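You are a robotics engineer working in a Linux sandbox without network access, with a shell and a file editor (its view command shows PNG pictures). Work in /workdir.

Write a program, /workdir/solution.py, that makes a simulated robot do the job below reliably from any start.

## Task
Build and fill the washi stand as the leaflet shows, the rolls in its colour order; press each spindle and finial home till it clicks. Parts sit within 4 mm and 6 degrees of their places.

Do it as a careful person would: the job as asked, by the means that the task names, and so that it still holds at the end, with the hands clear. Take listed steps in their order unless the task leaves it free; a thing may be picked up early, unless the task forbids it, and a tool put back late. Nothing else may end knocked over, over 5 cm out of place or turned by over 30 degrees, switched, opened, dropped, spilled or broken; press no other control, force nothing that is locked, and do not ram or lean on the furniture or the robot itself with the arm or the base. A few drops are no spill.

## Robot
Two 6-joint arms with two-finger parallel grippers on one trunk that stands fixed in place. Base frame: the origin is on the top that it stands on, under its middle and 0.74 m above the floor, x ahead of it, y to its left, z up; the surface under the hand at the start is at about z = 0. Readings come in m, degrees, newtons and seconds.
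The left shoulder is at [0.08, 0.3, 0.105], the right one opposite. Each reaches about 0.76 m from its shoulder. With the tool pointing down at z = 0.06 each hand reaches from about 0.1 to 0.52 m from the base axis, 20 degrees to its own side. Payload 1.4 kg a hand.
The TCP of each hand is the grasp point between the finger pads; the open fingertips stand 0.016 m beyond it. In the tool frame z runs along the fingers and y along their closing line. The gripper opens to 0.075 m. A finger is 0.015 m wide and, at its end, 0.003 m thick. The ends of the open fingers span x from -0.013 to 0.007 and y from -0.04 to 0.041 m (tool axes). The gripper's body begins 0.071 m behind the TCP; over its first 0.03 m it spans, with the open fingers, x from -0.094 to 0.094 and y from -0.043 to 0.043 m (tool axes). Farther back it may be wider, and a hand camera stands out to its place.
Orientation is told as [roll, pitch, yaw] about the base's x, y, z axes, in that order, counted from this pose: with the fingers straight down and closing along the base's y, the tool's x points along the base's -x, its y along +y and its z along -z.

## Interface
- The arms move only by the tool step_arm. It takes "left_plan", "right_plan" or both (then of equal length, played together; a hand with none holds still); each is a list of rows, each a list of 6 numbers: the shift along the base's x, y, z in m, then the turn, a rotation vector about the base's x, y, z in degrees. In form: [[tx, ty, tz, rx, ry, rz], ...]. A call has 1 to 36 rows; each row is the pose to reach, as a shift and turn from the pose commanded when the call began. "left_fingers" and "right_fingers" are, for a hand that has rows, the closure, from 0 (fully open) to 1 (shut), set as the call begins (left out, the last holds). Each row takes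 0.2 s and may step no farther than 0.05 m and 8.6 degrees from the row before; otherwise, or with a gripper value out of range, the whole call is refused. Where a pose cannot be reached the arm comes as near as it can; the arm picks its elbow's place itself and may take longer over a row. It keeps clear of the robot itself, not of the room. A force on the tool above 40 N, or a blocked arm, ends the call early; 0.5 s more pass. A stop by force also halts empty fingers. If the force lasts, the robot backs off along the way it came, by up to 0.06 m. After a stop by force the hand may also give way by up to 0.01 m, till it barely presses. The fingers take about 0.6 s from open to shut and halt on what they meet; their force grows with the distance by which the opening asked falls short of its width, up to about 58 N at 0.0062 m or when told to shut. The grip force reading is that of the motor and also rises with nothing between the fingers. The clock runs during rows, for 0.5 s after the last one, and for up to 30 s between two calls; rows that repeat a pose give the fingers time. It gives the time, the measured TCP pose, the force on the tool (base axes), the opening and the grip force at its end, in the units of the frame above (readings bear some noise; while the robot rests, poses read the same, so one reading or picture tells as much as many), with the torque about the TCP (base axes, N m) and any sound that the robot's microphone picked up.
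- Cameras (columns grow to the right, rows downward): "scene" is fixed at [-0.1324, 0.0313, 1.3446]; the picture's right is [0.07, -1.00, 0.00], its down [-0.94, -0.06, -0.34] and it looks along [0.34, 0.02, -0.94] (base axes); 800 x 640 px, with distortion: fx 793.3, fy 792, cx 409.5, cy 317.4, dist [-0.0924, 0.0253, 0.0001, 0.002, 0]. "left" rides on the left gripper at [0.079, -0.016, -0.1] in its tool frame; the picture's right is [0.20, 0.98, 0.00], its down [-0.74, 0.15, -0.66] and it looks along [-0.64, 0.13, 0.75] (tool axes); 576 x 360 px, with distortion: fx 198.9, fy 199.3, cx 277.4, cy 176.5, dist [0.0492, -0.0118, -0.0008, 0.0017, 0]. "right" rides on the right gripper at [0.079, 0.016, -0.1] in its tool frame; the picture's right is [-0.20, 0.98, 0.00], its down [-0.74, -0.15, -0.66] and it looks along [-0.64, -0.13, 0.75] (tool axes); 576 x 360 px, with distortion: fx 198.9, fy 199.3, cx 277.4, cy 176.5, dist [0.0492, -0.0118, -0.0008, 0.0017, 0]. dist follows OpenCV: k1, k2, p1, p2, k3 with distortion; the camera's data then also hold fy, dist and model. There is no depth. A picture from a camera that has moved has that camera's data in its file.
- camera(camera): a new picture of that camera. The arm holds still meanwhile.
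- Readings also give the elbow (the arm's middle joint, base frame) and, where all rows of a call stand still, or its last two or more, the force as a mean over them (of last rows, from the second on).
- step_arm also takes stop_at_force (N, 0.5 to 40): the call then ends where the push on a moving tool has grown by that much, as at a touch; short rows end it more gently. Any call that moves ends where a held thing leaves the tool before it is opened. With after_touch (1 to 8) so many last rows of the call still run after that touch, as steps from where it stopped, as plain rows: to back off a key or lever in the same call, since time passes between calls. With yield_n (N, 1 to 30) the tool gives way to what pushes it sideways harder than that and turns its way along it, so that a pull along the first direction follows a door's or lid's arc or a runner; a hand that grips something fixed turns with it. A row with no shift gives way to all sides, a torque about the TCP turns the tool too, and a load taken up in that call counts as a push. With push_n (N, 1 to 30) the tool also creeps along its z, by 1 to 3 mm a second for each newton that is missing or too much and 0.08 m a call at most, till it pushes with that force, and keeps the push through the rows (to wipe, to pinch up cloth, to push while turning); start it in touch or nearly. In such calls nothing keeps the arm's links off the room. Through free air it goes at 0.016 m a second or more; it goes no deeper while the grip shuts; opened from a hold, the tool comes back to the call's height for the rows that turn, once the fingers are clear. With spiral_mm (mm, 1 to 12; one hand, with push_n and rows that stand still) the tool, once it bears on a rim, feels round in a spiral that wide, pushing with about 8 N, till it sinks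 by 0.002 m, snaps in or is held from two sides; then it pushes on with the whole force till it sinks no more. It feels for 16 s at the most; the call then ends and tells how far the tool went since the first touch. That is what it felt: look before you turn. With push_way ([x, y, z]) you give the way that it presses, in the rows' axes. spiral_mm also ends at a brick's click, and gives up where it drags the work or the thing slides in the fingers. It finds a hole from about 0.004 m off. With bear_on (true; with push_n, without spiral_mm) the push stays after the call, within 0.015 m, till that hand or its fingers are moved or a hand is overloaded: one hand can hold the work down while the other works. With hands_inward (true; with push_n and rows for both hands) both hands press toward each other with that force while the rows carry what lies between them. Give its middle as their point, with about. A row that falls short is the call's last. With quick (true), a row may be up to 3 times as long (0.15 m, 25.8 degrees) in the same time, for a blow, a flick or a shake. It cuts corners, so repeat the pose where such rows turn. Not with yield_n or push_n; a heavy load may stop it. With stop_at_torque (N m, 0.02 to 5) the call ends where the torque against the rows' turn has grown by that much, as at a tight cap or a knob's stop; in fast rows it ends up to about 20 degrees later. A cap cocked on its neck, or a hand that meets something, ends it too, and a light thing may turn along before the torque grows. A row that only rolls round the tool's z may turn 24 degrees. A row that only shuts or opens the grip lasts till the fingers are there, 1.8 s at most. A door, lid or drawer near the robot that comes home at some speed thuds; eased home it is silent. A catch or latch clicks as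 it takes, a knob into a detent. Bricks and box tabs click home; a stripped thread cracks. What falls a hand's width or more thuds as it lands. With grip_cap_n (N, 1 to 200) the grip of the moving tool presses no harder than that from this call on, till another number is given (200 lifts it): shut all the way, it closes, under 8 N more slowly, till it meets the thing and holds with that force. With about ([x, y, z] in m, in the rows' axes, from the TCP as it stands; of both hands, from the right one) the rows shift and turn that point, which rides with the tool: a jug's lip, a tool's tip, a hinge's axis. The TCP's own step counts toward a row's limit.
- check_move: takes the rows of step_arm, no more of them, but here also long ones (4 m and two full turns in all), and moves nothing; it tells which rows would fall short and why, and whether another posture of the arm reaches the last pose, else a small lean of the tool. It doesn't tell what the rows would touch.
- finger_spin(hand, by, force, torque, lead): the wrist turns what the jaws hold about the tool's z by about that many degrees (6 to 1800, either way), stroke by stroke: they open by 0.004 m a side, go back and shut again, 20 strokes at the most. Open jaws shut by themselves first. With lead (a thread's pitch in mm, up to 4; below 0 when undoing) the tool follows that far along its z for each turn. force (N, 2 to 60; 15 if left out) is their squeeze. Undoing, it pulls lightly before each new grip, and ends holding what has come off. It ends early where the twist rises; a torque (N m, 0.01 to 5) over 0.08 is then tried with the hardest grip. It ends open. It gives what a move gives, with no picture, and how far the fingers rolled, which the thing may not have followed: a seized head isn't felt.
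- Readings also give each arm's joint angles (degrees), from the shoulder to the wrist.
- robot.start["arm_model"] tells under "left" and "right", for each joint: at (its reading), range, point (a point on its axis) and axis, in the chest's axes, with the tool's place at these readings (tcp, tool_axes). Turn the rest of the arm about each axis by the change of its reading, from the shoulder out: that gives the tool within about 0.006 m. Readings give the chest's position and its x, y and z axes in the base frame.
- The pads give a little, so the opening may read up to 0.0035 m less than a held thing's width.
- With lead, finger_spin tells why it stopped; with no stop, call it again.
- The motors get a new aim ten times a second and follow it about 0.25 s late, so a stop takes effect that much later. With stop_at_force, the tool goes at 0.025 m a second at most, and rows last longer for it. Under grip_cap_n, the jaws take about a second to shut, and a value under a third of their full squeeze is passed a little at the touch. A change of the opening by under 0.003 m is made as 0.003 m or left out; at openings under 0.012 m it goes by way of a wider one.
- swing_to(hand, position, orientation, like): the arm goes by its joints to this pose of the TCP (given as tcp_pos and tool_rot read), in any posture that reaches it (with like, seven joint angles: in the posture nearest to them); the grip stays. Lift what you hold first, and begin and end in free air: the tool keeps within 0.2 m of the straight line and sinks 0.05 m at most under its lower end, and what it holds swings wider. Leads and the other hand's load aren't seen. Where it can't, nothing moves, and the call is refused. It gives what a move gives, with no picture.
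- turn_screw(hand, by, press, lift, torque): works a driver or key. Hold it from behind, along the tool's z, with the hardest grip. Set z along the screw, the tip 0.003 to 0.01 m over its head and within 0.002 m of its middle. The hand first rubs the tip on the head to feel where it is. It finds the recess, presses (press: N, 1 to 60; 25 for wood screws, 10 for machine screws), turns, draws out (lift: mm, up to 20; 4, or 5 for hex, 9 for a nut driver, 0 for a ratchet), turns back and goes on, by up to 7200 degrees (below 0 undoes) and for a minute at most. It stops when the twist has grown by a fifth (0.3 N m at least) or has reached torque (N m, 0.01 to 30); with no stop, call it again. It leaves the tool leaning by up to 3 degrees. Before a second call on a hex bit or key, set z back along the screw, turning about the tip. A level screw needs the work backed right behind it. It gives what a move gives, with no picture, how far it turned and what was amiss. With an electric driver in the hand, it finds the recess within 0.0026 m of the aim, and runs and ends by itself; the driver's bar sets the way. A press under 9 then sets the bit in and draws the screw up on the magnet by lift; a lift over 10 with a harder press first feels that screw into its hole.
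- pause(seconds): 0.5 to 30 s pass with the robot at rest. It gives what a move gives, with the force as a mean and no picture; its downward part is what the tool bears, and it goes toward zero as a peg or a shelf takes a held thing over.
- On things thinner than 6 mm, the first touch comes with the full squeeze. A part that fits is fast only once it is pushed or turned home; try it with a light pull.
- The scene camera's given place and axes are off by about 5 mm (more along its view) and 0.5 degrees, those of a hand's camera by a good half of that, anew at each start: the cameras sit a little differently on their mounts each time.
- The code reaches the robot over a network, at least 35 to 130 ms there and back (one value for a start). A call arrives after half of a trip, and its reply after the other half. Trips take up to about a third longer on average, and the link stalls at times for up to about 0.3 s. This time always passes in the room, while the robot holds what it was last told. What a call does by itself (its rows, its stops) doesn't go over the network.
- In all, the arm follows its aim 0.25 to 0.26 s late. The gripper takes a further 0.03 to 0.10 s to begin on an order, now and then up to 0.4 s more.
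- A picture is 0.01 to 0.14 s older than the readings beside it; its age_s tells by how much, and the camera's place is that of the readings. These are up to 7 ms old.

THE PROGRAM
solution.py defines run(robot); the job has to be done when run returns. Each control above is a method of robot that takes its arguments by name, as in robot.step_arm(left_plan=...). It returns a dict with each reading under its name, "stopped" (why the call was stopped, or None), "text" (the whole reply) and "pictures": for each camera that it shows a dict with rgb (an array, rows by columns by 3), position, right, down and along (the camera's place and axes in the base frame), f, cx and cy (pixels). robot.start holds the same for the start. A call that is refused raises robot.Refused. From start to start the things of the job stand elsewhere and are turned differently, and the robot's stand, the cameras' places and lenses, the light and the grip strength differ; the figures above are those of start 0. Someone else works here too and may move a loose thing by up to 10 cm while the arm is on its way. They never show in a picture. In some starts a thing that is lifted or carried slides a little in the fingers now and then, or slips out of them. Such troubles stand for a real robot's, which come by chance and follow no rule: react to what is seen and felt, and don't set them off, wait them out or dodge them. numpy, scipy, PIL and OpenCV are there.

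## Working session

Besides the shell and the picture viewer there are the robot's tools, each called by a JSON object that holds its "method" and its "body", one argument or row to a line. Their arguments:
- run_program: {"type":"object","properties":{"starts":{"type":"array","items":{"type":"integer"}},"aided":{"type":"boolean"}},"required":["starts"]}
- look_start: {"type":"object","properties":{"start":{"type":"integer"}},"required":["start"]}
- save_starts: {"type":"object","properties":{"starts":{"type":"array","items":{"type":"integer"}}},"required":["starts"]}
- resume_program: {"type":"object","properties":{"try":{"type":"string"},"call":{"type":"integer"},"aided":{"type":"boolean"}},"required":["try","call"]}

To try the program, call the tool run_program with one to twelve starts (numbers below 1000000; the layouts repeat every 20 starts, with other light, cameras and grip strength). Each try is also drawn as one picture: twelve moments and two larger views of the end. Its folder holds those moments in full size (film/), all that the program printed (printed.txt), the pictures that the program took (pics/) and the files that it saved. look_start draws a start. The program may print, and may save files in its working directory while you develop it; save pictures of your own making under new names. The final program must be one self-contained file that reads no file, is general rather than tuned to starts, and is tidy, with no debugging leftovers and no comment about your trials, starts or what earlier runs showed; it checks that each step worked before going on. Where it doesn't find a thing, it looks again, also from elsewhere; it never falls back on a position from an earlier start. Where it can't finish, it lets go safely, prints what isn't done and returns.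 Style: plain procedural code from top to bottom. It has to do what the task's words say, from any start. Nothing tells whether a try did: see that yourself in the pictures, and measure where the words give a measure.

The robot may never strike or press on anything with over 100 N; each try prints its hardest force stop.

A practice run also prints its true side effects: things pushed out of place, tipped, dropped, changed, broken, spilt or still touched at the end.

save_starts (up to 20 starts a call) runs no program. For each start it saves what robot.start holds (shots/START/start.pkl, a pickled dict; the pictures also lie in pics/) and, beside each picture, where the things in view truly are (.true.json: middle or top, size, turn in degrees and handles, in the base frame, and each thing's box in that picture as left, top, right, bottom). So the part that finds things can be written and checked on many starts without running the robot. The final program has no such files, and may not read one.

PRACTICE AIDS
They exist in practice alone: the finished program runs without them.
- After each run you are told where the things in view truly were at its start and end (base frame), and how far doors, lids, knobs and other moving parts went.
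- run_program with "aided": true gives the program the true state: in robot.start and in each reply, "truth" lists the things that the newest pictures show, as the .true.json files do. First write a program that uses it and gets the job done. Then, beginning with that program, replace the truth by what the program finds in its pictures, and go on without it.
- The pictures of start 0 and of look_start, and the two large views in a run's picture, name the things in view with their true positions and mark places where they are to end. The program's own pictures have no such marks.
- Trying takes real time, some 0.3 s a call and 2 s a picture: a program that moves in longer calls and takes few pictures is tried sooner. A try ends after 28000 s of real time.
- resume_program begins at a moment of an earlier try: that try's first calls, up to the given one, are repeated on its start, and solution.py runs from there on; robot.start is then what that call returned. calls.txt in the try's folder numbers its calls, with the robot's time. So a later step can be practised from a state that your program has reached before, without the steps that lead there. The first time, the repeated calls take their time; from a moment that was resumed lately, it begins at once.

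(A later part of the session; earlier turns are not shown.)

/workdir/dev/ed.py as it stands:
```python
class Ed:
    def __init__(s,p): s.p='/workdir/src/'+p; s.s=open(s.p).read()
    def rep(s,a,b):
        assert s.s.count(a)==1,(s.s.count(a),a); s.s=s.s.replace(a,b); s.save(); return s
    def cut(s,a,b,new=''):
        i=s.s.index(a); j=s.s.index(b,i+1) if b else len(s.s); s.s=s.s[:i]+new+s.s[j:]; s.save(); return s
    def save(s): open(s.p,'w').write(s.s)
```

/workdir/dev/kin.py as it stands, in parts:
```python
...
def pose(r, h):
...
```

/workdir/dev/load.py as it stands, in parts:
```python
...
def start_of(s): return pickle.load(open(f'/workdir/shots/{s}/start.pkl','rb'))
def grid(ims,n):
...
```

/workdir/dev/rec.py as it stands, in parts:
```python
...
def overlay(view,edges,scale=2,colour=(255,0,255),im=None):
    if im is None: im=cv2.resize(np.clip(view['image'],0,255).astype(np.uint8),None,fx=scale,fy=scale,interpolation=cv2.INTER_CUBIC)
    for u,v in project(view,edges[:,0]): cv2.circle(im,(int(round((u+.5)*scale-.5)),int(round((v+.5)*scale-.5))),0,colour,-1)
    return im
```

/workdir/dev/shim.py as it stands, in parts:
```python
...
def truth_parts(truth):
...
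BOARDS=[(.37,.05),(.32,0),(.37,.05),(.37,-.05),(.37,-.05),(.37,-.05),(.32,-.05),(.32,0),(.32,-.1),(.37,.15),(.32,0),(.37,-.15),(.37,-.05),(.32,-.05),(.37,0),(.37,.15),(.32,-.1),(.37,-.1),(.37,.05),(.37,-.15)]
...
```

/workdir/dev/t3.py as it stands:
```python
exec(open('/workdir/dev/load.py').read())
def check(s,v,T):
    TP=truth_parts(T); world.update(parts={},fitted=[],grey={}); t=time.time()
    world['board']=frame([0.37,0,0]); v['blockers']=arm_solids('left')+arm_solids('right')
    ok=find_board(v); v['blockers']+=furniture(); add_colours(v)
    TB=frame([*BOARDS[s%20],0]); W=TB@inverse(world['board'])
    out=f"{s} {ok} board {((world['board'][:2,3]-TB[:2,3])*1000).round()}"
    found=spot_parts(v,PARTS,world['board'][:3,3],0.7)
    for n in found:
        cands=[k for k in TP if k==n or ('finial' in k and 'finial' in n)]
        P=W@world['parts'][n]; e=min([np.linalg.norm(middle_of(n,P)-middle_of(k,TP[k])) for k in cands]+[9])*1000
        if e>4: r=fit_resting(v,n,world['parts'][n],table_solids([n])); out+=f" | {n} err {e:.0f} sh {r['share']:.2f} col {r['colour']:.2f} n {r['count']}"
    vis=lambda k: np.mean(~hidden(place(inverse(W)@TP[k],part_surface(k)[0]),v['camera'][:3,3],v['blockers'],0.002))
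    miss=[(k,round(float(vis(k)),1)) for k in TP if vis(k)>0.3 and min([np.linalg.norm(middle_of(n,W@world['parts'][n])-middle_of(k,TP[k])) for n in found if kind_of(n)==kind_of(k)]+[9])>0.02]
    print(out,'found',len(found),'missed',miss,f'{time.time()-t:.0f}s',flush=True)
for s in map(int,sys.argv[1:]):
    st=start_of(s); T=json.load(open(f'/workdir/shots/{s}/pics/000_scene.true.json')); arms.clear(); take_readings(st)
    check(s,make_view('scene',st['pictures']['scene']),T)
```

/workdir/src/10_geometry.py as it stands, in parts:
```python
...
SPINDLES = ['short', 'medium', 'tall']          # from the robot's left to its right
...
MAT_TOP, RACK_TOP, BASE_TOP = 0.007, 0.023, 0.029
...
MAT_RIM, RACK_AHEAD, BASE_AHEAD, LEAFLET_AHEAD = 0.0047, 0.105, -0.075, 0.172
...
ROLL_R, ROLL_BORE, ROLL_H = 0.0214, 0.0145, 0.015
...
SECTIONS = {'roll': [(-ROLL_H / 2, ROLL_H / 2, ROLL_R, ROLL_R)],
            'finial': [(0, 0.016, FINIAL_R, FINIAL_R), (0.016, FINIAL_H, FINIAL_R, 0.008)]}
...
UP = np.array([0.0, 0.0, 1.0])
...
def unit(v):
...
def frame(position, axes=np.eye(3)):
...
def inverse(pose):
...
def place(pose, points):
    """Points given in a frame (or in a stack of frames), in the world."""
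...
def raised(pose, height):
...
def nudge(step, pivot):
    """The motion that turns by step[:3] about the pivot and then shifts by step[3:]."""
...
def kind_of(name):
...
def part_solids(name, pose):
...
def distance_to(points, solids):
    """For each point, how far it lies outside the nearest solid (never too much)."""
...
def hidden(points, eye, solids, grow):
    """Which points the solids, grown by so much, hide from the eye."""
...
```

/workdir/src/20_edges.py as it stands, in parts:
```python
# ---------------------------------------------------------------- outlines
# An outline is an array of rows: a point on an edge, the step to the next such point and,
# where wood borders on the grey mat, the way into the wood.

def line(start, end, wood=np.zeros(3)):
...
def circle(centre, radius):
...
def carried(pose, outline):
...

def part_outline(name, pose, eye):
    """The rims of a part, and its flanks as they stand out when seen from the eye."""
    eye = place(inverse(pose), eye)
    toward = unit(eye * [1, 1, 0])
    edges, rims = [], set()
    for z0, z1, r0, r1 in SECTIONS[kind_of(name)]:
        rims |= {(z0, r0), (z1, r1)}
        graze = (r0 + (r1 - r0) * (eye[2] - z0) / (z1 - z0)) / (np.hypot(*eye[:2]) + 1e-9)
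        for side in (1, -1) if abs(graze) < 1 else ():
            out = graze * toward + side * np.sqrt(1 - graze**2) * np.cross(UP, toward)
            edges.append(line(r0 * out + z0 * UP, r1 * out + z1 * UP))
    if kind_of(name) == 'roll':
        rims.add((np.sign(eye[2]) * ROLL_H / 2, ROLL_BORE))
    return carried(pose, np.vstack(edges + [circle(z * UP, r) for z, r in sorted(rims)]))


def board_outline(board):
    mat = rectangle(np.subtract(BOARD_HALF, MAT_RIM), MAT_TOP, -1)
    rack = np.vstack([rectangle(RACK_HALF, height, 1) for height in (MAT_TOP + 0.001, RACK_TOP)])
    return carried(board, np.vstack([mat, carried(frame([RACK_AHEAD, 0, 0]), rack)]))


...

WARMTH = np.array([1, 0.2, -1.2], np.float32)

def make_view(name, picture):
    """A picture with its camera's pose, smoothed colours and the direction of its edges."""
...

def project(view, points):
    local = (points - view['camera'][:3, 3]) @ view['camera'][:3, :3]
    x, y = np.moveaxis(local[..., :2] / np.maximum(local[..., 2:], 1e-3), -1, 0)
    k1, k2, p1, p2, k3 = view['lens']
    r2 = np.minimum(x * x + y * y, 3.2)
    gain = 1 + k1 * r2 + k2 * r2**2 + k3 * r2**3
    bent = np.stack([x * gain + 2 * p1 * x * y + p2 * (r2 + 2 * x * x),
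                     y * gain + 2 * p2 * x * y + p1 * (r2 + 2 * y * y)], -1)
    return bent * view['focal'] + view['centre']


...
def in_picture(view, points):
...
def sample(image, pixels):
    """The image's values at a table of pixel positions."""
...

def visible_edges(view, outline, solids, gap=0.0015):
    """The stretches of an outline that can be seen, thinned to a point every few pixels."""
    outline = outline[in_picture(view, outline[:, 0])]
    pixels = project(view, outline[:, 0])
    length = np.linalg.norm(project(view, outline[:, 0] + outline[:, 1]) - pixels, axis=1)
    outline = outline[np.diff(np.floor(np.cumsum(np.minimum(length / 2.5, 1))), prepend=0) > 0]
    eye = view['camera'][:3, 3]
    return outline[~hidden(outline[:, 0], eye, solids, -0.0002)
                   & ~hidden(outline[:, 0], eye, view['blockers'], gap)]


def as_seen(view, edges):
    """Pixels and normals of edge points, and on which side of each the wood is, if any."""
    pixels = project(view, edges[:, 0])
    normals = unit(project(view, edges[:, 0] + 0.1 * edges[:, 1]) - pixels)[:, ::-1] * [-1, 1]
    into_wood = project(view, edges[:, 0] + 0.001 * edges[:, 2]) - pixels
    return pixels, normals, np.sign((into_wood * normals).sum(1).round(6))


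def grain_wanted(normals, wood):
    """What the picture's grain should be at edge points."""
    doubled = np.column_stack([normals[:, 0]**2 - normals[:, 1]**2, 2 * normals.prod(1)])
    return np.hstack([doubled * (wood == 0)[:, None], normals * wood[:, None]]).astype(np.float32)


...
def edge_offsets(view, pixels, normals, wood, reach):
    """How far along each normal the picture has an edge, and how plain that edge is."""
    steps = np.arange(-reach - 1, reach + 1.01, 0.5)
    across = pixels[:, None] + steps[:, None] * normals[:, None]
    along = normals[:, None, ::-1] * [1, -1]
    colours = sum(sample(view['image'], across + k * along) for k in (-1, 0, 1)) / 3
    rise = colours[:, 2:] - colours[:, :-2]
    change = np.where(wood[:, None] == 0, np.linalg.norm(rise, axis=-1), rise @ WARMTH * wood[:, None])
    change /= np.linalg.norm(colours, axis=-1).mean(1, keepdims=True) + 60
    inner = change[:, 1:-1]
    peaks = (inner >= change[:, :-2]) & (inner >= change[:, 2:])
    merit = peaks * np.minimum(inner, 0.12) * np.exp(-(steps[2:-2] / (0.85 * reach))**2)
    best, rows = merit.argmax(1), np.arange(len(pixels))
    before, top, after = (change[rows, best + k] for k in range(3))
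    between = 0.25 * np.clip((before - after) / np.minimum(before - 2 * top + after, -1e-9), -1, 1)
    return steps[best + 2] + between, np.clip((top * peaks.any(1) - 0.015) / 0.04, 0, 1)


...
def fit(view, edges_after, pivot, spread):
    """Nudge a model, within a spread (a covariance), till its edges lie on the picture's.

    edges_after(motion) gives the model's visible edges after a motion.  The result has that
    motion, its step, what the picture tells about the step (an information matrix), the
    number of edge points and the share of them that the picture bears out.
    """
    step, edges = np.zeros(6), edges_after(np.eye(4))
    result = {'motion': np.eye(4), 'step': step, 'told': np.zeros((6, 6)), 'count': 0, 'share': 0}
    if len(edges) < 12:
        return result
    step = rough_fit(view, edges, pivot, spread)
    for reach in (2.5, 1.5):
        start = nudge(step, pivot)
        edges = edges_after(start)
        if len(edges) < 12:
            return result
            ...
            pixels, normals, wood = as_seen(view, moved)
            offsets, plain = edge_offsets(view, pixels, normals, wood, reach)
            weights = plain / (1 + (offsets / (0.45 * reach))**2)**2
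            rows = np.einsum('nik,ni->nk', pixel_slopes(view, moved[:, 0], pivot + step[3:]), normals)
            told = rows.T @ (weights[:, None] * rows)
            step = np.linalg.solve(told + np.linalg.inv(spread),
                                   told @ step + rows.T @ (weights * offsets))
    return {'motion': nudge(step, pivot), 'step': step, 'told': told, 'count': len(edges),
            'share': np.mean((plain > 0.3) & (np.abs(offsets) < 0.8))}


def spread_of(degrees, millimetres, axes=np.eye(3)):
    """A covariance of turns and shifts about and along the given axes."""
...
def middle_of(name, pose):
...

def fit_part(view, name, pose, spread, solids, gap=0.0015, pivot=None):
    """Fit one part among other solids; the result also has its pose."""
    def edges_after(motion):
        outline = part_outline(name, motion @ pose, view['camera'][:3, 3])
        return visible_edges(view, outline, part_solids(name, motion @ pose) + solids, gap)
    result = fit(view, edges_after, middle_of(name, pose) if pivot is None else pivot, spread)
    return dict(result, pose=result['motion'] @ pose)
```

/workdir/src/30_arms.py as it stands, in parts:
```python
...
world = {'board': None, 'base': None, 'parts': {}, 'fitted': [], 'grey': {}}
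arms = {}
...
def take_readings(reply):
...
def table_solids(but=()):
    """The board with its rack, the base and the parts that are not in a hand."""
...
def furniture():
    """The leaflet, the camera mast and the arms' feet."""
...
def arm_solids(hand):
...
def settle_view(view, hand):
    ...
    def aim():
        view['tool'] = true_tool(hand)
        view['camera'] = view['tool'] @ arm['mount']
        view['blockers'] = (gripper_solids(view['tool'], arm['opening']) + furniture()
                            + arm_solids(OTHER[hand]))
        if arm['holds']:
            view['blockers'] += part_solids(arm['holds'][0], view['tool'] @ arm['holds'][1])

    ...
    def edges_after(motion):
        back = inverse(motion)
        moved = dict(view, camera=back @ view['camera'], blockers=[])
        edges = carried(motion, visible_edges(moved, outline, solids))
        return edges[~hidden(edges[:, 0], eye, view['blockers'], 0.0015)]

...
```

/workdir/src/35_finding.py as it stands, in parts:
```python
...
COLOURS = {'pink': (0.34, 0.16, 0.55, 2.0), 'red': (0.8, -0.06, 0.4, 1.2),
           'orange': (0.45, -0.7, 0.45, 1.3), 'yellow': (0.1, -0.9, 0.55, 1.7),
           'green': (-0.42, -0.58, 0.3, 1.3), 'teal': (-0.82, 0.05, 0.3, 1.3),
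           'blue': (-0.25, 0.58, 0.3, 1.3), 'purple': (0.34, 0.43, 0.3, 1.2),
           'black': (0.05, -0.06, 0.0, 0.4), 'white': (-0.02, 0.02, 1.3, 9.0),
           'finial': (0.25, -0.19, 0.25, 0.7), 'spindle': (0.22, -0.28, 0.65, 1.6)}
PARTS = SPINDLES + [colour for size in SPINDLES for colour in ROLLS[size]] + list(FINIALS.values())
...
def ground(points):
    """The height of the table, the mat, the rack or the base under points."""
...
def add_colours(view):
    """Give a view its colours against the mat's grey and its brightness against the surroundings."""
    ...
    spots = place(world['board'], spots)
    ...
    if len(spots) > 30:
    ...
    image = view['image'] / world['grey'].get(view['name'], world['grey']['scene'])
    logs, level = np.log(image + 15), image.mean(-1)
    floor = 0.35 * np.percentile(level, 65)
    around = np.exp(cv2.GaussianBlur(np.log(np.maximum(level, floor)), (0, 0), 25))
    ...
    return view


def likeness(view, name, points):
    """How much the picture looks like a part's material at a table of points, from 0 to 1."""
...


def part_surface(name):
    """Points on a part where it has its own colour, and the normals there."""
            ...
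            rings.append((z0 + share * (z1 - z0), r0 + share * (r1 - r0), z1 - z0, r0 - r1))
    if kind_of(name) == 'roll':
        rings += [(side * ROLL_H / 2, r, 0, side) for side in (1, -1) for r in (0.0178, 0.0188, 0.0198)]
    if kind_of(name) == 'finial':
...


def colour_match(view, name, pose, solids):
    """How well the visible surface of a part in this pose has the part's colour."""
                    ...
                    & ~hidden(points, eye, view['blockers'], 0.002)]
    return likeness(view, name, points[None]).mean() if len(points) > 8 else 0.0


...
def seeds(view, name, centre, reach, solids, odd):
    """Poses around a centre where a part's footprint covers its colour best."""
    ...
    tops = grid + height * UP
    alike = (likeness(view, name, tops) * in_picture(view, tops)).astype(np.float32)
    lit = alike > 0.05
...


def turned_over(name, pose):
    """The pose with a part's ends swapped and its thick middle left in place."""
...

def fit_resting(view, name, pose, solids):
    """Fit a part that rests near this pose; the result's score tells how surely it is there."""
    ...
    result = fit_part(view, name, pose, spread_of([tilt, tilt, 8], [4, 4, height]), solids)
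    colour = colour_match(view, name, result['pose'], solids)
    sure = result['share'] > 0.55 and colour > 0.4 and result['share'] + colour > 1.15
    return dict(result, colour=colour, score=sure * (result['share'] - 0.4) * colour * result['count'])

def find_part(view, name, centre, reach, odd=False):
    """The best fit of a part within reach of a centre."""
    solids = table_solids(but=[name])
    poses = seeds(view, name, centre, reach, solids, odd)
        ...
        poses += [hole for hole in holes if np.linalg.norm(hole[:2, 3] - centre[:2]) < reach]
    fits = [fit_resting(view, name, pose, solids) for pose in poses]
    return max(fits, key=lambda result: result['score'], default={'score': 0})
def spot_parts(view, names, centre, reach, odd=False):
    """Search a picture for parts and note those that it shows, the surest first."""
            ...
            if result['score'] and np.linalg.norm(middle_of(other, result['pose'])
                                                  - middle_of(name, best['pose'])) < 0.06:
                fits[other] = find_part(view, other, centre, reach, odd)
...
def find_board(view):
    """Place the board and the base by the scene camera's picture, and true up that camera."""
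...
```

View /workdir/v/a.png

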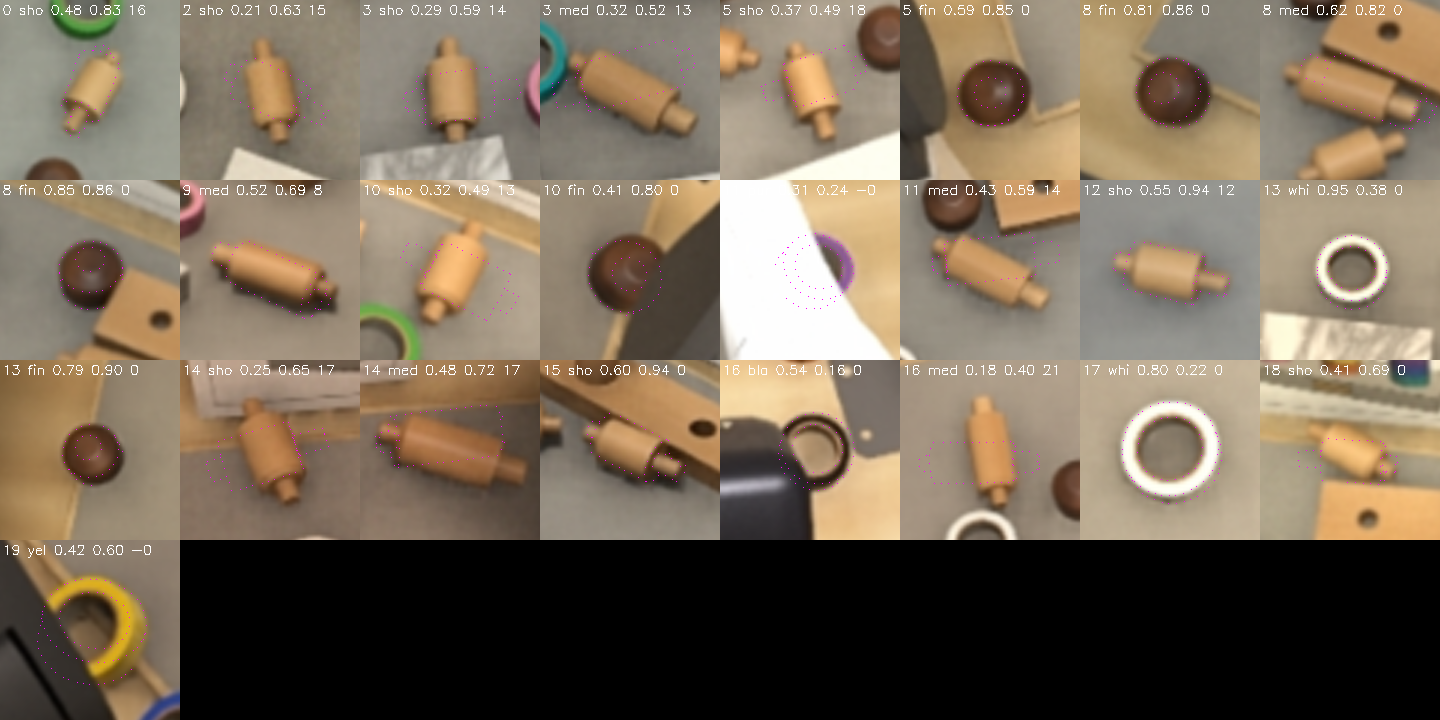

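```bash
cd /workdir; python3 - <<'E'
exec(open('/workdir/dev/ed.py').read())
e=Ed('20_edges.py')
e.cut('    """The rims of a part, and its flanks','    eye = place(inverse','''    """A roll's rims and flanks, or another part's silhouette, as seen from the eye."""\n''')
e.cut("    return carried(pose, np.vstack(edges + [circle","def board_outline","""    edges = np.vstack(edges + [circle(z * UP, r) for z, r in sorted(rims)])
    if kind_of(name) != 'roll':
        behind = edges[:, 0] + 0.1 * unit(edges[:, 0] - eye)
        edges = edges[~hidden(behind, eye, part_solids(name, np.eye(4)), -0.0003)]
    return carried(pose, edges)


""")
e=Ed('35_finding.py')
e.rep("""    logs, level = np.log(image + 15), image.mean(-1)
""","""    image = np.where(view['image'].min(-1, keepdims=True) > 205, image.mean(-1, keepdims=True), image)
    logs, level = np.log(image + 15), image.mean(-1)
""")
e.cut("def fit_resting","    colour = colour_match","""def on_a_step(name, pose):
    \"\"\"The pose itself or, across a step in the ground, lying level on it and leaning on it.\"\"\"
    foot = middle_of(name, pose) * [1, 1, 0]
    rim = circle(0 * UP, SECTIONS[kind_of(name)][0][2])[:, 0]
    heights, under = ground(foot + rim), ground(foot)
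    if np.ptp(heights) == 0 or name in SPINDLES or pose[2, 2] < 0.9:
        return [pose]
    uphill = unit((heights - heights.mean()) @ rim)
    slope = np.ptp(heights) / np.ptp((rim @ uphill)[heights < heights.max()])
    leaning = nudge(np.r_[np.cross(uphill, UP) * np.arcsin(min(slope, 0.4)),
                          UP * min(slope, 0.4) * (rim @ uphill).max()], foot + heights.min() * UP)
    return [raised(pose, heights.max() - under), raised(pose, heights.min() - under),
            leaning @ raised(pose, heights.min() - under)]


def fit_resting(view, name, pose, solids):
    \"\"\"Fit a part that rests near this pose; the result's score tells how surely it is there.\"\"\"
    tilt, height = (4, 1.2) if 0.9 < pose[2, 2] < 0.999 else (0.7, 0.5)
    result = fit_part(view, name, pose, spread_of([tilt, tilt, 8], [4, 4, height]), solids)
""")
e.rep("    fits = [fit_resting(view, name, pose, solids) for pose in poses]","    fits = [fit_resting(view, name, start, solids) for pose in poses for start in on_a_step(name, pose)]")
e.rep("'black': (0.05, -0.06, 0.0, 0.4)","'black': (0.08, -0.1, 0.0, 0.42)")
E
export OMP_NUM_THREADS=1; python3 dev/t3.py 0 1 2 3 4 5 6 7 8 9 > /tmp/o1 & python3 dev/t3.py 10 11 12 13 14 15 16 17 18 19 > /tmp/o2; wait; cat /tmp/o1 /tmp/o2
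```

```text
0 True board [-9. -2.] | short err 386 sh 0.66 col 0.95 n 41 | medium err 164 sh 0.66 col 0.68 n 38 found 15 missed [('short', 1.0), ('medium', 1.0), ('finial 2', 1.0)] 10s
1 True board [-15.   6.] | short err 40 sh 0.77 col 0.82 n 39 found 13 missed [('white', 0.4), ('short', 1.0), ('finial 1', 1.0), ('medium', 1.0), ('finial 3', 1.0)] 13s
2 True board [ 8. 13.] found 13 missed [] 10s
3 True board [-2. -2.] | short err 6 sh 0.71 col 0.85 n 35 found 15 missed [] 13s
4 True board [-4. -5.] | short err 135 sh 0.60 col 0.84 n 45 found 14 missed [('short', 0.6)] 11s
5 True board [  3. -11.] found 15 missed [] 10s
6 True board [ 7. -1.] | short err 227 sh 0.62 col 0.95 n 42 | medium err 122 sh 1.00 col 0.00 n 13 found 14 missed [('short', 1.0), ('finial 1', 1.0), ('medium', 1.0)] 10s
7 True board [ 1. -3.] | yellow err 4 sh 0.69 col 0.75 n 42 found 13 missed [('finial 1', 0.4), ('tall', 0.5), ('finial 3', 1.0)] 12s
8 True board [3. 2.] | medium err 91 sh 1.00 col 0.00 n 14 found 15 missed [('medium', 1.0)] 12s
9 True board [-4. 18.] | orange err 5 sh 1.00 col 0.92 n 52 | yellow err 9 sh 0.77 col 0.94 n 44 | short err 4 sh 0.74 col 0.99 n 27 | medium err 8 sh 0.57 col 0.63 n 44 | finial 3 err 5 sh 1.00 col 0.89 n 19 found 15 missed [] 11s
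10 True board [1. 6.] found 14 missed [('short', 1.0), ('finial 2', 1.0)] 11s
11 True board [ -2. -15.] | short err 176 sh 1.00 col 0.89 n 18 found 13 missed [('purple', 0.9)] 12s
12 True board [-5.  4.] found 14 missed [('medium', 1.0), ('finial 3', 1.0)] 11s
13 True board [-0.  5.] | medium err 103 sh 1.00 col 0.99 n 19 found 15 missed [('medium', 1.0), ('finial 3', 1.0)] 10s
14 True board [-2.  2.] found 13 missed [] 9s
15 True board [-10.  11.] | medium err 75 sh 1.00 col 0.94 n 24 | short err 70 sh 1.00 col 0.94 n 22 found 13 missed [('white', 0.5), ('short', 1.0), ('medium', 1.0)] 14s
16 True board [ 6. -6.] found 13 missed [('black', 1.0), ('short', 1.0), ('finial 1', 0.3), ('finial 2', 1.0)] 10s
17 True board [-7.  5.] found 13 missed [('medium', 1.0), ('finial 3', 0.8)] 8s
18 True board [-4. -8.] | black err 8 sh 0.85 col 0.67 n 54 | short err 102 sh 1.00 col 0.99 n 17 found 15 missed [('short', 1.0), ('finial 2', 0.3)] 12s
19 True board [ -1. -10.] | short err 4 sh 0.47 col 0.76 n 38 found 13 missed [('medium', 0.5)] 11s
```

```bash
cd /workdir; cat > dev/t4.py <<'E'
exec(open('/workdir/dev/load.py').read())
ims=[]
for s in map(int,sys.argv[1:]):
    st=start_of(s); T=json.load(open(f'/workdir/shots/{s}/pics/000_scene.true.json')); arms.clear(); take_readings(st)
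    v=make_view('scene',st['pictures']['scene']); TP=truth_parts(T); world.update(parts={},fitted=[],grey={})
    world['board']=frame([0.37,0,0]); v['blockers']=arm_solids('left')+arm_solids('right')
    find_board(v); v['blockers']+=furniture(); add_colours(v)
    W=world['board']@inverse(frame([*BOARDS[s%20],0])); TP={k:W@p for k,p in TP.items()}; world['parts']={k:p for k,p in TP.items() if k not in('short','medium')}
    for n,p in TP.items():
        if kind_of(n) in('roll','tall') or np.mean(~hidden(place(p,part_surface(n)[0]),v['camera'][:3,3],v['blockers'],0.002))<0.9: continue
        r=find_part(v,n,middle_of(n,p),0.02)
        if r['score']<12:
            if 'pose' not in r: print(s,n,'no seed'); r=dict(pose=p,share=0,colour=0,score=0)
            e=visible_edges(v,part_outline(n,r['pose'],v['camera'][:3,3]),table_solids([n])+part_solids(n,r['pose']))
            im=overlay(v,e,4,(0,0,255)); u,w=(project(v,middle_of(n,p))*4).astype(int); im=cv2.copyMakeBorder(im,120,120,120,120,0)[w+10:w+230,u+10:u+230].copy()
            cv2.putText(im,f"{s} {n[:3]} {r['share']:.2f} {r['colour']:.2f} {r['score']:.0f}",(2,14),0,0.45,(255,255,255)); ims.append(im)
cv2.imwrite('v/a.png',grid(ims[:18],6))
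E
sed -i 's/int(round((v+.5)\*scale-.5))),0,colour,-1)/int(round((v+.5)*scale-.5))),1 if scale>2 else 0,colour,-1)/' dev/rec.py
python3 dev/t4.py 0 1 6 7 10 12 16
```

```text
(no output)
```

View /workdir/v/a.png

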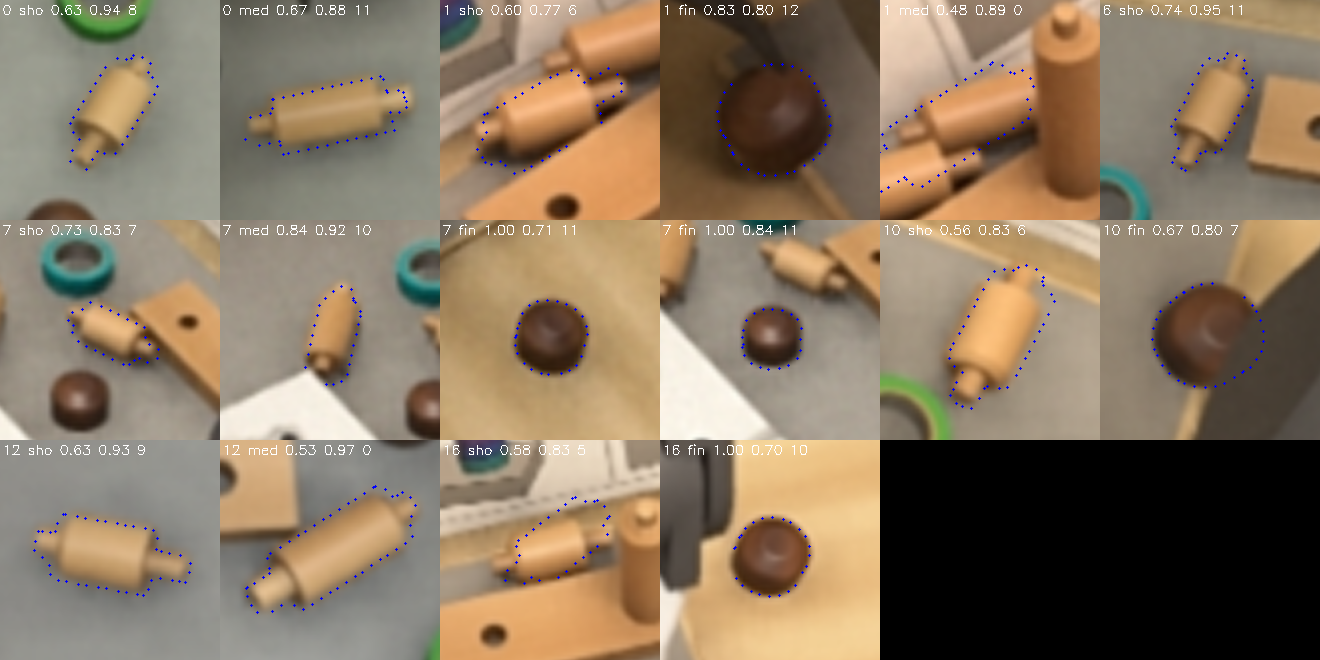

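```bash
cd /workdir; python3 - <<'E'
exec(open('/workdir/dev/ed.py').read())
e=Ed('20_edges.py')
e.rep("""# An outline is an array of rows: a point on an edge, the step to the next such point and,
# where wood borders on the grey mat, the way into the wood.""","""# An outline is an array of rows: a point on an edge, the step to the next such point, and
# the way into the wood.  The longer that last is, up to 1, the more the edge is sought as a
# border of wood rather than as any change of colour.""")
e.cut("    edges, rims = [], set()","def board_outline","""    edges, whole = [], kind_of(name) == 'roll'
    for z0, z1, r0, r1 in SECTIONS[kind_of(name)]:
        pieces = [circle(z0 * UP, r0), circle(z1 * UP, r1)]
        graze = (r0 + (r1 - r0) * (eye[2] - z0) / (z1 - z0)) / (np.hypot(*eye[:2]) + 1e-9)
        for side in (1, -1) if abs(graze) < 1 else ():
            out = graze * toward + side * np.sqrt(1 - graze**2) * np.cross(UP, toward)
            pieces.append(line(r0 * out + z0 * UP, r1 * out + z1 * UP))
        edges.append(np.vstack(pieces))
        edges[-1][:, 2] = 0 if whole else 0.5 * unit(UP * (z0 + z1) / 2 - edges[-1][:, 0])
    edges = np.vstack(edges)
    if whole:
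        return carried(pose, np.vstack([edges, circle(UP * np.sign(eye[2]) * ROLL_H / 2, ROLL_BORE)]))
    behind = edges[:, 0] + 0.1 * unit(edges[:, 0] - eye)
    return carried(pose, edges[~hidden(behind, eye, part_solids(name, np.eye(4)), -0.0003)])


""")
e.cut("WARMTH = ","def project(",'''def slopes_of(image):
    return cv2.Sobel(image, -1, 1, 0) / 8, cv2.Sobel(image, -1, 0, 1) / 8


def with_wood(view, wood):
    """The view with this map of where the wood is."""
    rise = np.dstack(slopes_of(wood))
    rise /= np.maximum(np.linalg.norm(rise, axis=-1, keepdims=True), 0.04)
    return dict(view, wood=wood, grain=np.dstack([view['grain'][..., :2], rise]))


def make_view(name, picture):
    """A picture with its camera's pose, smoothed colours and the direction of its edges."""
    left, _, right = np.linalg.svd(np.column_stack(
        [picture['right'], picture['down'], picture['along']]))
    image = cv2.GaussianBlur(picture['rgb'].astype(np.float32), (0, 0), 0.6)
    du, dv = slopes_of(image)
    uu, uv, vv = (du * du).sum(-1), (du * dv).sum(-1), (dv * dv).sum(-1)
    level = np.linalg.norm(image, axis=-1) + 60
    weight = np.minimum(np.sqrt(uu + vv) / level / 0.05, 1) / (uu + vv + 1e-6)
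    view = {'name': name, 'camera': frame(picture['position'], left @ right), 'image': image,
            'grain': np.dstack([(uu - vv) * weight, 2 * uv * weight]), 'blockers': [],
            'focal': np.array([picture['f'], picture.get('fy', picture['f'])]),
            'centre': np.array([picture['cx'], picture['cy']]),
            'lens': np.array(picture.get('dist', np.zeros(5)), float)}
    return with_wood(view, image @ np.float32([1, 0.2, -1.2]) / level)


''')
e.rep("    return pixels, normals, np.sign((into_wood * normals).sum(1).round(6))","    return pixels, normals, np.sign((into_wood * normals).sum(1)) * np.linalg.norm(edges[:, 2], axis=1)")
e.rep("doubled * (wood == 0)[:, None]","doubled * (1 - np.abs(wood))[:, None]")
e.cut("    colours = sum(sample","    inner = change","""    colours, woods = (sum(sample(view[layer], across + k * along) for k in (-1, 0, 1)) / 3
                      for layer in ('image', 'wood'))
    change = np.linalg.norm(colours[:, 2:] - colours[:, :-2], axis=-1)
    change /= np.linalg.norm(colours, axis=-1).mean(1, keepdims=True) + 60
    change = (1 - np.abs(wood))[:, None] * change + wood[:, None] * (woods[:, 2:] - woods[:, :-2])
""")
e.rep("'count': 0, 'share': 0}","'count': 0, 'share': 0, 'merit': 0}")
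e.rep("""            'share': np.mean((plain > 0.3) & (np.abs(offsets) < 0.8))}""","""            'share': np.mean((plain > 0.3) & (np.abs(offsets) < 0.8)),
            'merit': (sample(view['grain'], pixels[None])[0] * grain_wanted(normals, wood)).sum(1).mean()}""")
e=Ed('35_finding.py')
e.cut("def likeness","def part_surface",'''def seeking(view, name):
    """The view with a map of how much it looks like a part's material, from 0 to 1."""
    material = 'spindle' if name in SPINDLES else name.split()[0]
    if material not in view:
        *hue, darkest, brightest = np.float32(COLOURS[material])
        colours = view['colours']
        depth = np.clip(colours[..., :2] @ hue / np.dot(hue, hue), 0.65, 1.7)
        off_hue = np.linalg.norm(colours[..., :2] - depth[..., None] * hue, axis=-1)
        off_hue /= colours[..., 3] + 0.1 * depth * np.linalg.norm(hue)
        off_level = (colours[..., 2] - np.clip(colours[..., 2], darkest, brightest)) / 0.1
        view[material] = np.exp(-(off_hue**2 + off_level**2) / 2)
    return dict(with_wood(view, 0.2 * view[material]), alike=view[material])


''')
e.rep("likeness(view, name, points[None]).mean()","sample(view['alike'], project(view, points[None])).mean()")
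e.rep("(likeness(view, name, tops) * in_picture(view, tops)).astype(np.float32)","sample(view['alike'], project(view, tops)) * in_picture(view, tops)")
e.cut("    sure = result","def find_part","""    sure = result['merit'] > 0.4 and colour > 0.35 and result['merit'] + colour > 1.05
    return dict(result, colour=colour, score=sure * (result['merit'] - 0.3) * colour * result['count'])


""")
e.cut("    solids = table_solids(but=[name])","    fits = [fit_resting","""    view, solids = seeking(view, name), table_solids(but=[name])
    poses = seeds(view, name, centre, reach, solids, odd)
    if name in SPINDLES:
        holes = [world['board'] @ frame([RACK_AHEAD, y, RACK_TOP])
                 for y in ([-0.075, 0, 0.075] if odd else [0] if name == 'tall' else [])]
        poses += [turned_over(name, pose) for pose in poses if not odd]
        poses += [hole for hole in holes if np.linalg.norm(hole[:2, 3] - centre[:2]) < reach]
""")
e.rep("'spindle': (0.22, -0.28, 0.65, 1.6)","'spindle': (0.22, -0.28, 0.45, 1.6)")
E
sed -i "s/r=fit_resting(v,n,world/r=fit_resting(seeking(v,n),n,world/; s/sh {r\['share'\]:.2f}/m {r['merit']:.2f}/" dev/t3.py; sed -i "s/{r\['share'\]:.2f}/{r['merit']:.2f}/; s/share=0,/merit=0,/" dev/t4.py
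export OMP_NUM_THREADS=1; python3 dev/t3.py 0 1 2 3 4 5 6 7 8 9 > /tmp/o1 & python3 dev/t3.py 10 11 12 13 14 15 16 17 18 19 > /tmp/o2; wait; cat /tmp/o1 /tmp/o2
```

```text
0 True board [-10.  -2.] | tall err 154 m 0.54 col 0.66 n 55 found 15 missed [('finial 2', 1.0), ('tall', 1.0)] 8s
1 True board [-16.   6.] | medium err 33 m 0.00 col 0.00 n 0 | black err 477 m 0.46 col 0.65 n 55 | short err 40 m 0.49 col 0.91 n 39 found 15 missed [('short', 1.0), ('finial 1', 0.8), ('medium', 1.0), ('finial 3', 1.0)] 12s
2 True board [ 8. 13.] found 13 missed [] 8s
3 True board [-2. -2.] found 15 missed [] 10s
4 True board [-4. -5.] found 13 missed [('short', 0.6)] 9s
5 True board [  3. -11.] found 15 missed [] 11s
6 True board [ 7. -1.] found 14 missed [('finial 1', 1.0)] 8s
7 True board [ 1. -4.] | tall err 89 m 0.49 col 0.81 n 37 found 13 missed [('short', 1.0), ('finial 1', 0.4), ('tall', 0.4)] 14s
8 True board [3. 1.] found 15 missed [] 10s
9 True board [-4. 18.] | orange err 6 m 0.95 col 0.91 n 59 | pink err 38 m 0.91 col 0.85 n 61 | yellow err 4 m 0.76 col 0.83 n 44 | teal err 32 m 0.92 col 0.73 n 33 found 15 missed [('pink', 1.0), ('teal', 0.7)] 12s
10 True board [2. 6.] found 15 missed [('finial 1', 1.0), ('finial 2', 1.0)] 9s
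11 True board [ -2. -14.] found 12 missed [('purple', 1.0), ('finial 1', 1.0)] 19s
12 True board [-5.  4.] found 15 missed [('finial 3', 1.0)] 8s
13 True board [1. 5.] found 14 missed [('finial 1', 1.0), ('finial 2', 1.0), ('tall', 1.0)] 9s
14 True board [-2.  2.] | tall err 386 m 0.87 col 0.85 n 26 found 13 missed [('tall', 1.0)] 8s
15 True board [-9. 11.] | finial 2 err 6 m 0.85 col 0.80 n 36 found 13 missed [('white', 0.5)] 12s
16 True board [ 6. -7.] | yellow err 6 m 0.93 col 0.95 n 67 found 12 missed [('black', 1.0), ('short', 1.0), ('finial 1', 0.4), ('finial 2', 1.0), ('tall', 1.0)] 18s
17 True board [-7.  4.] | tall err 132 m 0.69 col 0.70 n 63 found 13 missed [('medium', 1.0), ('tall', 1.0), ('finial 3', 0.8)] 9s
18 True board [-4. -8.] | yellow err 6 m 0.91 col 0.91 n 68 found 14 missed [('short', 1.0)] 12s
19 True board [-2. -9.] | medium err 94 m 0.00 col 0.00 n 0 found 15 missed [('medium', 0.6)] 9s/workdir/src/35_finding.py:141: RuntimeWarning: divide by zero encountered in scalar divide
  slope = np.ptp(heights) / np.ptp((rim @ uphill)[heights < heights.max()])
```

```bash
cd /workdir; python3 - <<'E'
exec(open('/workdir/dev/ed.py').read())
e=Ed('20_edges.py')
e.rep("def part_outline(name, pose, eye):","def part_outline(name, pose, eye, wood=0.0):")
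e.rep("    edges, whole = [], kind_of(name) == 'roll'\n","    edges = []\n")
e.rep("0 if whole else 0.5 * unit(","wood * unit(")
e.rep("    if whole:\n","    if kind_of(name) == 'roll':\n")
e.rep("gap=0.0015, pivot=None):","wood=0.0, pivot=None):")
e.rep("motion @ pose, view['camera'][:3, 3])","motion @ pose, view['camera'][:3, 3], wood)")
e.rep("+ solids, gap)","+ solids)")
e.rep("def visible_edges(view, outline, solids, gap=0.0015):","def visible_edges(view, outline, solids):")
e.rep("view['blockers'], gap)]","view['blockers'], 0.0015)]")
e=Ed('35_finding.py')
e.rep("    slope = np.ptp(heights) / np.ptp((rim @ uphill)[heights < heights.max()])","    slope = min(np.ptp(heights) / (np.ptp((rim @ uphill)[heights < heights.max()]) + 1e-6), 0.4)")
e.rep("""np.arcsin(min(slope, 0.4)),
                          UP * min(slope, 0.4) * (rim @ uphill).max()], foot + heights.min() * UP)""","""np.arcsin(slope), UP * slope * (rim @ uphill).max()],
                    foot + heights.min() * UP)""")
e.cut("    result = fit_part(view, name, pose, spread_of([tilt","def find_part","""    wood = 0.5 if kind_of(name) == 'finial' or (name in SPINDLES and pose[2, 2] < 0.9) else 0
    result = fit_part(view, name, pose, spread_of([tilt, tilt, 8], [4, 4, height]), solids, wood)
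    colour = colour_match(view, name, result['pose'], solids)
    points = place(result['pose'], part_surface(name)[0])
    sure = (result['merit'] > 0.4 and colour > 0.35 and result['merit'] + colour > 1.05
            and distance_to(points, solids).min() > -0.004)
    usual = 1 if points[:, 2].min() < RACK_TOP - 0.003 else 0.8
    return dict(result, colour=colour,
                score=sure * usual * (result['merit'] - 0.3) * colour * result['count'])


""")
e.rep("- middle_of(name, best['pose'])) < 0.06:","- middle_of(name, best['pose'])) < 0.08:")
E
export OMP_NUM_THREADS=1; python3 dev/t3.py 0 1 2 3 4 5 6 7 8 9 > /tmp/o1 & python3 dev/t3.py 10 11 12 13 14 15 16 17 18 19 > /tmp/o2; wait; cat /tmp/o1 /tmp/o2 | sed 's/True board \[[^]]*\]//'
```

```text
0  | tall err 154 m 0.54 col 0.66 n 55 found 15 missed [('finial 2', 1.0), ('tall', 1.0)] 15s
1  | short err 83 m 0.57 col 0.97 n 29 | black err 477 m 0.46 col 0.65 n 55 found 13 missed [('short', 1.0), ('finial 1', 0.8), ('medium', 1.0), ('tall', 1.0), ('finial 3', 1.0)] 11s
2  | tall err 136 m 0.52 col 0.71 n 59 found 13 missed [('tall', 1.0)] 11s
3  found 14 missed [('tall', 1.0)] 13s
4  found 12 missed [('short', 0.6), ('tall', 1.0)] 10s
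5  | tall err 371 m 0.52 col 0.74 n 38 found 15 missed [('tall', 1.0)] 16s
6  found 13 missed [('finial 1', 1.0), ('tall', 1.0)] 13s
7  found 12 missed [('short', 1.0), ('finial 1', 0.4), ('tall', 0.4)] 9s
8  found 14 missed [('tall', 1.0)] 12s
9  | orange err 6 m 0.95 col 0.91 n 59 | yellow err 7 m 0.75 col 0.93 n 43 found 14 missed [('tall', 1.0)] 15s
10  found 14 missed [('finial 1', 1.0), ('finial 2', 1.0), ('tall', 1.0)] 16s
11  found 11 missed [('purple', 1.0), ('finial 1', 1.0), ('tall', 1.0)] 26s
12  | tall err 104 m 0.55 col 0.64 n 39 found 15 missed [('tall', 1.0), ('finial 3', 1.0)] 10s
13  found 14 missed [('finial 1', 1.0), ('finial 2', 1.0), ('tall', 1.0)] 21s
14  | tall err 386 m 0.87 col 0.85 n 26 found 13 missed [('tall', 1.0)] 11s
15  | finial 2 err 6 m 0.85 col 0.80 n 36 found 12 missed [('white', 0.5), ('tall', 1.0)] 14s
16  found 12 missed [('black', 1.0), ('short', 1.0), ('finial 1', 0.4), ('finial 2', 1.0), ('tall', 1.0)] 24s
17  | tall err 132 m 0.69 col 0.70 n 63 found 13 missed [('medium', 1.0), ('tall', 1.0), ('finial 3', 0.8)] 9s
18  found 13 missed [('short', 1.0), ('tall', 1.0)] 17s
19  found 13 missed [('medium', 0.6), ('tall', 1.0)] 9s
```

```bash
cd /workdir; python3 - <<'E'
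exec(open('/workdir/dev/ed.py').read())
e=Ed('35_finding.py')
e.rep("""    points = place(result['pose'], part_surface(name)[0])
""","""    points = part_surface(name)[0]
    points = place(result['pose'], points[np.hypot(*points.T[:2]) > 0.01])
""")
e.rep("usual = 1 if points[:, 2].min() < RACK_TOP - 0.003 else 0.8","usual = 1 if points[:, 2].min() < RACK_TOP - 0.003 or name == 'tall' else 0.8")
E
cat > /tmp/a.py <<'E'
exec(open('/workdir/dev/load.py').read())
import cProfile,pstats
for s in (0,13):
    st=start_of(s); T=json.load(open(f'/workdir/shots/{s}/pics/000_scene.true.json')); arms.clear(); take_readings(st)
    v=make_view('scene',st['pictures']['scene']); TP=truth_parts(T); world.update(parts={},fitted=[],grey={})
    world['board']=frame([0.37,0,0]); v['blockers']=arm_solids('left')+arm_solids('right')
    find_board(v); v['blockers']+=furniture(); add_colours(v)
    print([p[:3,3] for k,p in TP.items() if 'fin' in k])
    w=seeking(v,'finial 1')
    for p in seeds(w,'finial 1',world['board'][:3,3],0.7,table_solids(),False):
        for q in on_a_step('finial 1',p):
            r=fit_resting(w,'finial 1',q,table_solids()); print(q[:3,3]*1000,r['pose'][:3,3]*1000,round(r['merit'],2),round(r['colour'],2),r['count'],round(r['score']))
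pr=cProfile.Profile(); pr.enable(); spot_parts(v,PARTS,world['board'][:3,3],0.7); pr.disable(); pstats.Stats(pr).sort_stats('tottime').print_stats(10)
print({k:p[:3,3] for k,p in world['parts'].items() if 'fin' in k})
E
python3 /tmp/a.py | cut -c1-150
```

```text
[array([0.24, 0.41, 0.  ]), array([ 0.11, -0.12,  0.  ]), array([ 0.37, -0.11,  0.01])]
[ 352.   -111.91    7.  ] [ 356.94 -113.61    7.03] 0.98 0.89 41 25
[  94.   -113.91    0.  ] [  94.9  -114.38    0.01] 0.97 0.82 43 24
[ 258.   -297.91    7.  ] [ 257.42 -299.41    7.  ] 0.75 0.61 42 11
[ 258.   -297.91    0.  ] [ 259.34 -301.04    0.02] 0.8 0.63 36 11
[ 258.   -297.91    4.84] [ 258.9  -297.6     4.87] 0.79 0.66 41 13
[array([0.24, 0.28, 0.01]), array([ 0.15, -0.22,  0.01]), array([0.38, 0.06, 0.01])]
[236.   280.79   7.  ] [239.73 285.73   7.05] 0.98 0.88 40 24
[236.   280.79   0.  ] [241.98 288.02   0.07] 0.98 0.88 28 0
[236.   280.79   6.8 ] [240.45 283.04   6.82] 0.93 0.87 36 20
[370.    62.79   7.  ] [375.73  65.27   7.05] 0.99 0.91 39 24
[ 152.   -219.21    7.  ] [ 153.67 -218.6     7.  ] 0.96 0.87 41 24
[ 152.   -219.21    0.  ] [ 155.54 -218.96    0.01] 0.96 0.87 40 0
[ 152.   -219.21    4.95] [ 156.91 -218.67    5.26] 0.96 0.83 43 24
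[472.   232.79   7.  ] [468.61 233.11   6.98] 0.63 0.27 31 0
[472.   232.79   0.  ] [472.47 234.12   0.01] 0.79 0.34 22 0
[472.   232.79   6.8 ] [468.32 236.58   6.78] 0.72 0.24 27 0
[ 264.   -413.21    0.  ] [ 267.52 -408.78    0.  ] 0.79 0.66 27 9
         4097489 function calls in 18.726 seconds

   Ordered by: internal time
   List reduced from 268 to 10 due to restriction <10>

   ncalls  tottime  percall  cumtime  percall filename:lineno(function)
   202170    4.285    0.000    4.285    0.000 {method 'reduce' of 'numpy.ufunc' objects}
     1194    2.094    0.002    2.094    0.002 {GaussianBlur}
      187    1.669    0.009    1.669    0.009 {filter2D}
      205    1.650    0.008    4.449    0.022 /workdir/src/20_edges.py:174(rough_fit)
    38310    1.641    0.000    4.109    0.000 /workdir/src/10_geometry.py:216(stretch_within)
     2195    1.513    0.001    6.704    0.003 /workdir/src/10_geometry.py:224(hidden)
    29986    1.399    0.000    1.830    0.000 /workdir/src/20_edges.py:91(project)
    11096    0.295    0.000    0.295    0.000 {remap}
      318    0.203    0.001    0.649    0.002 /workdir/src/35_finding.py:15(ground)


{'finial 1': array([0.38, 0.07, 0.01]), 'finial 2': array([0.38, 0.07, 0.01]), 'finial 3': array([0.38, 0.07, 0.01])}
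```

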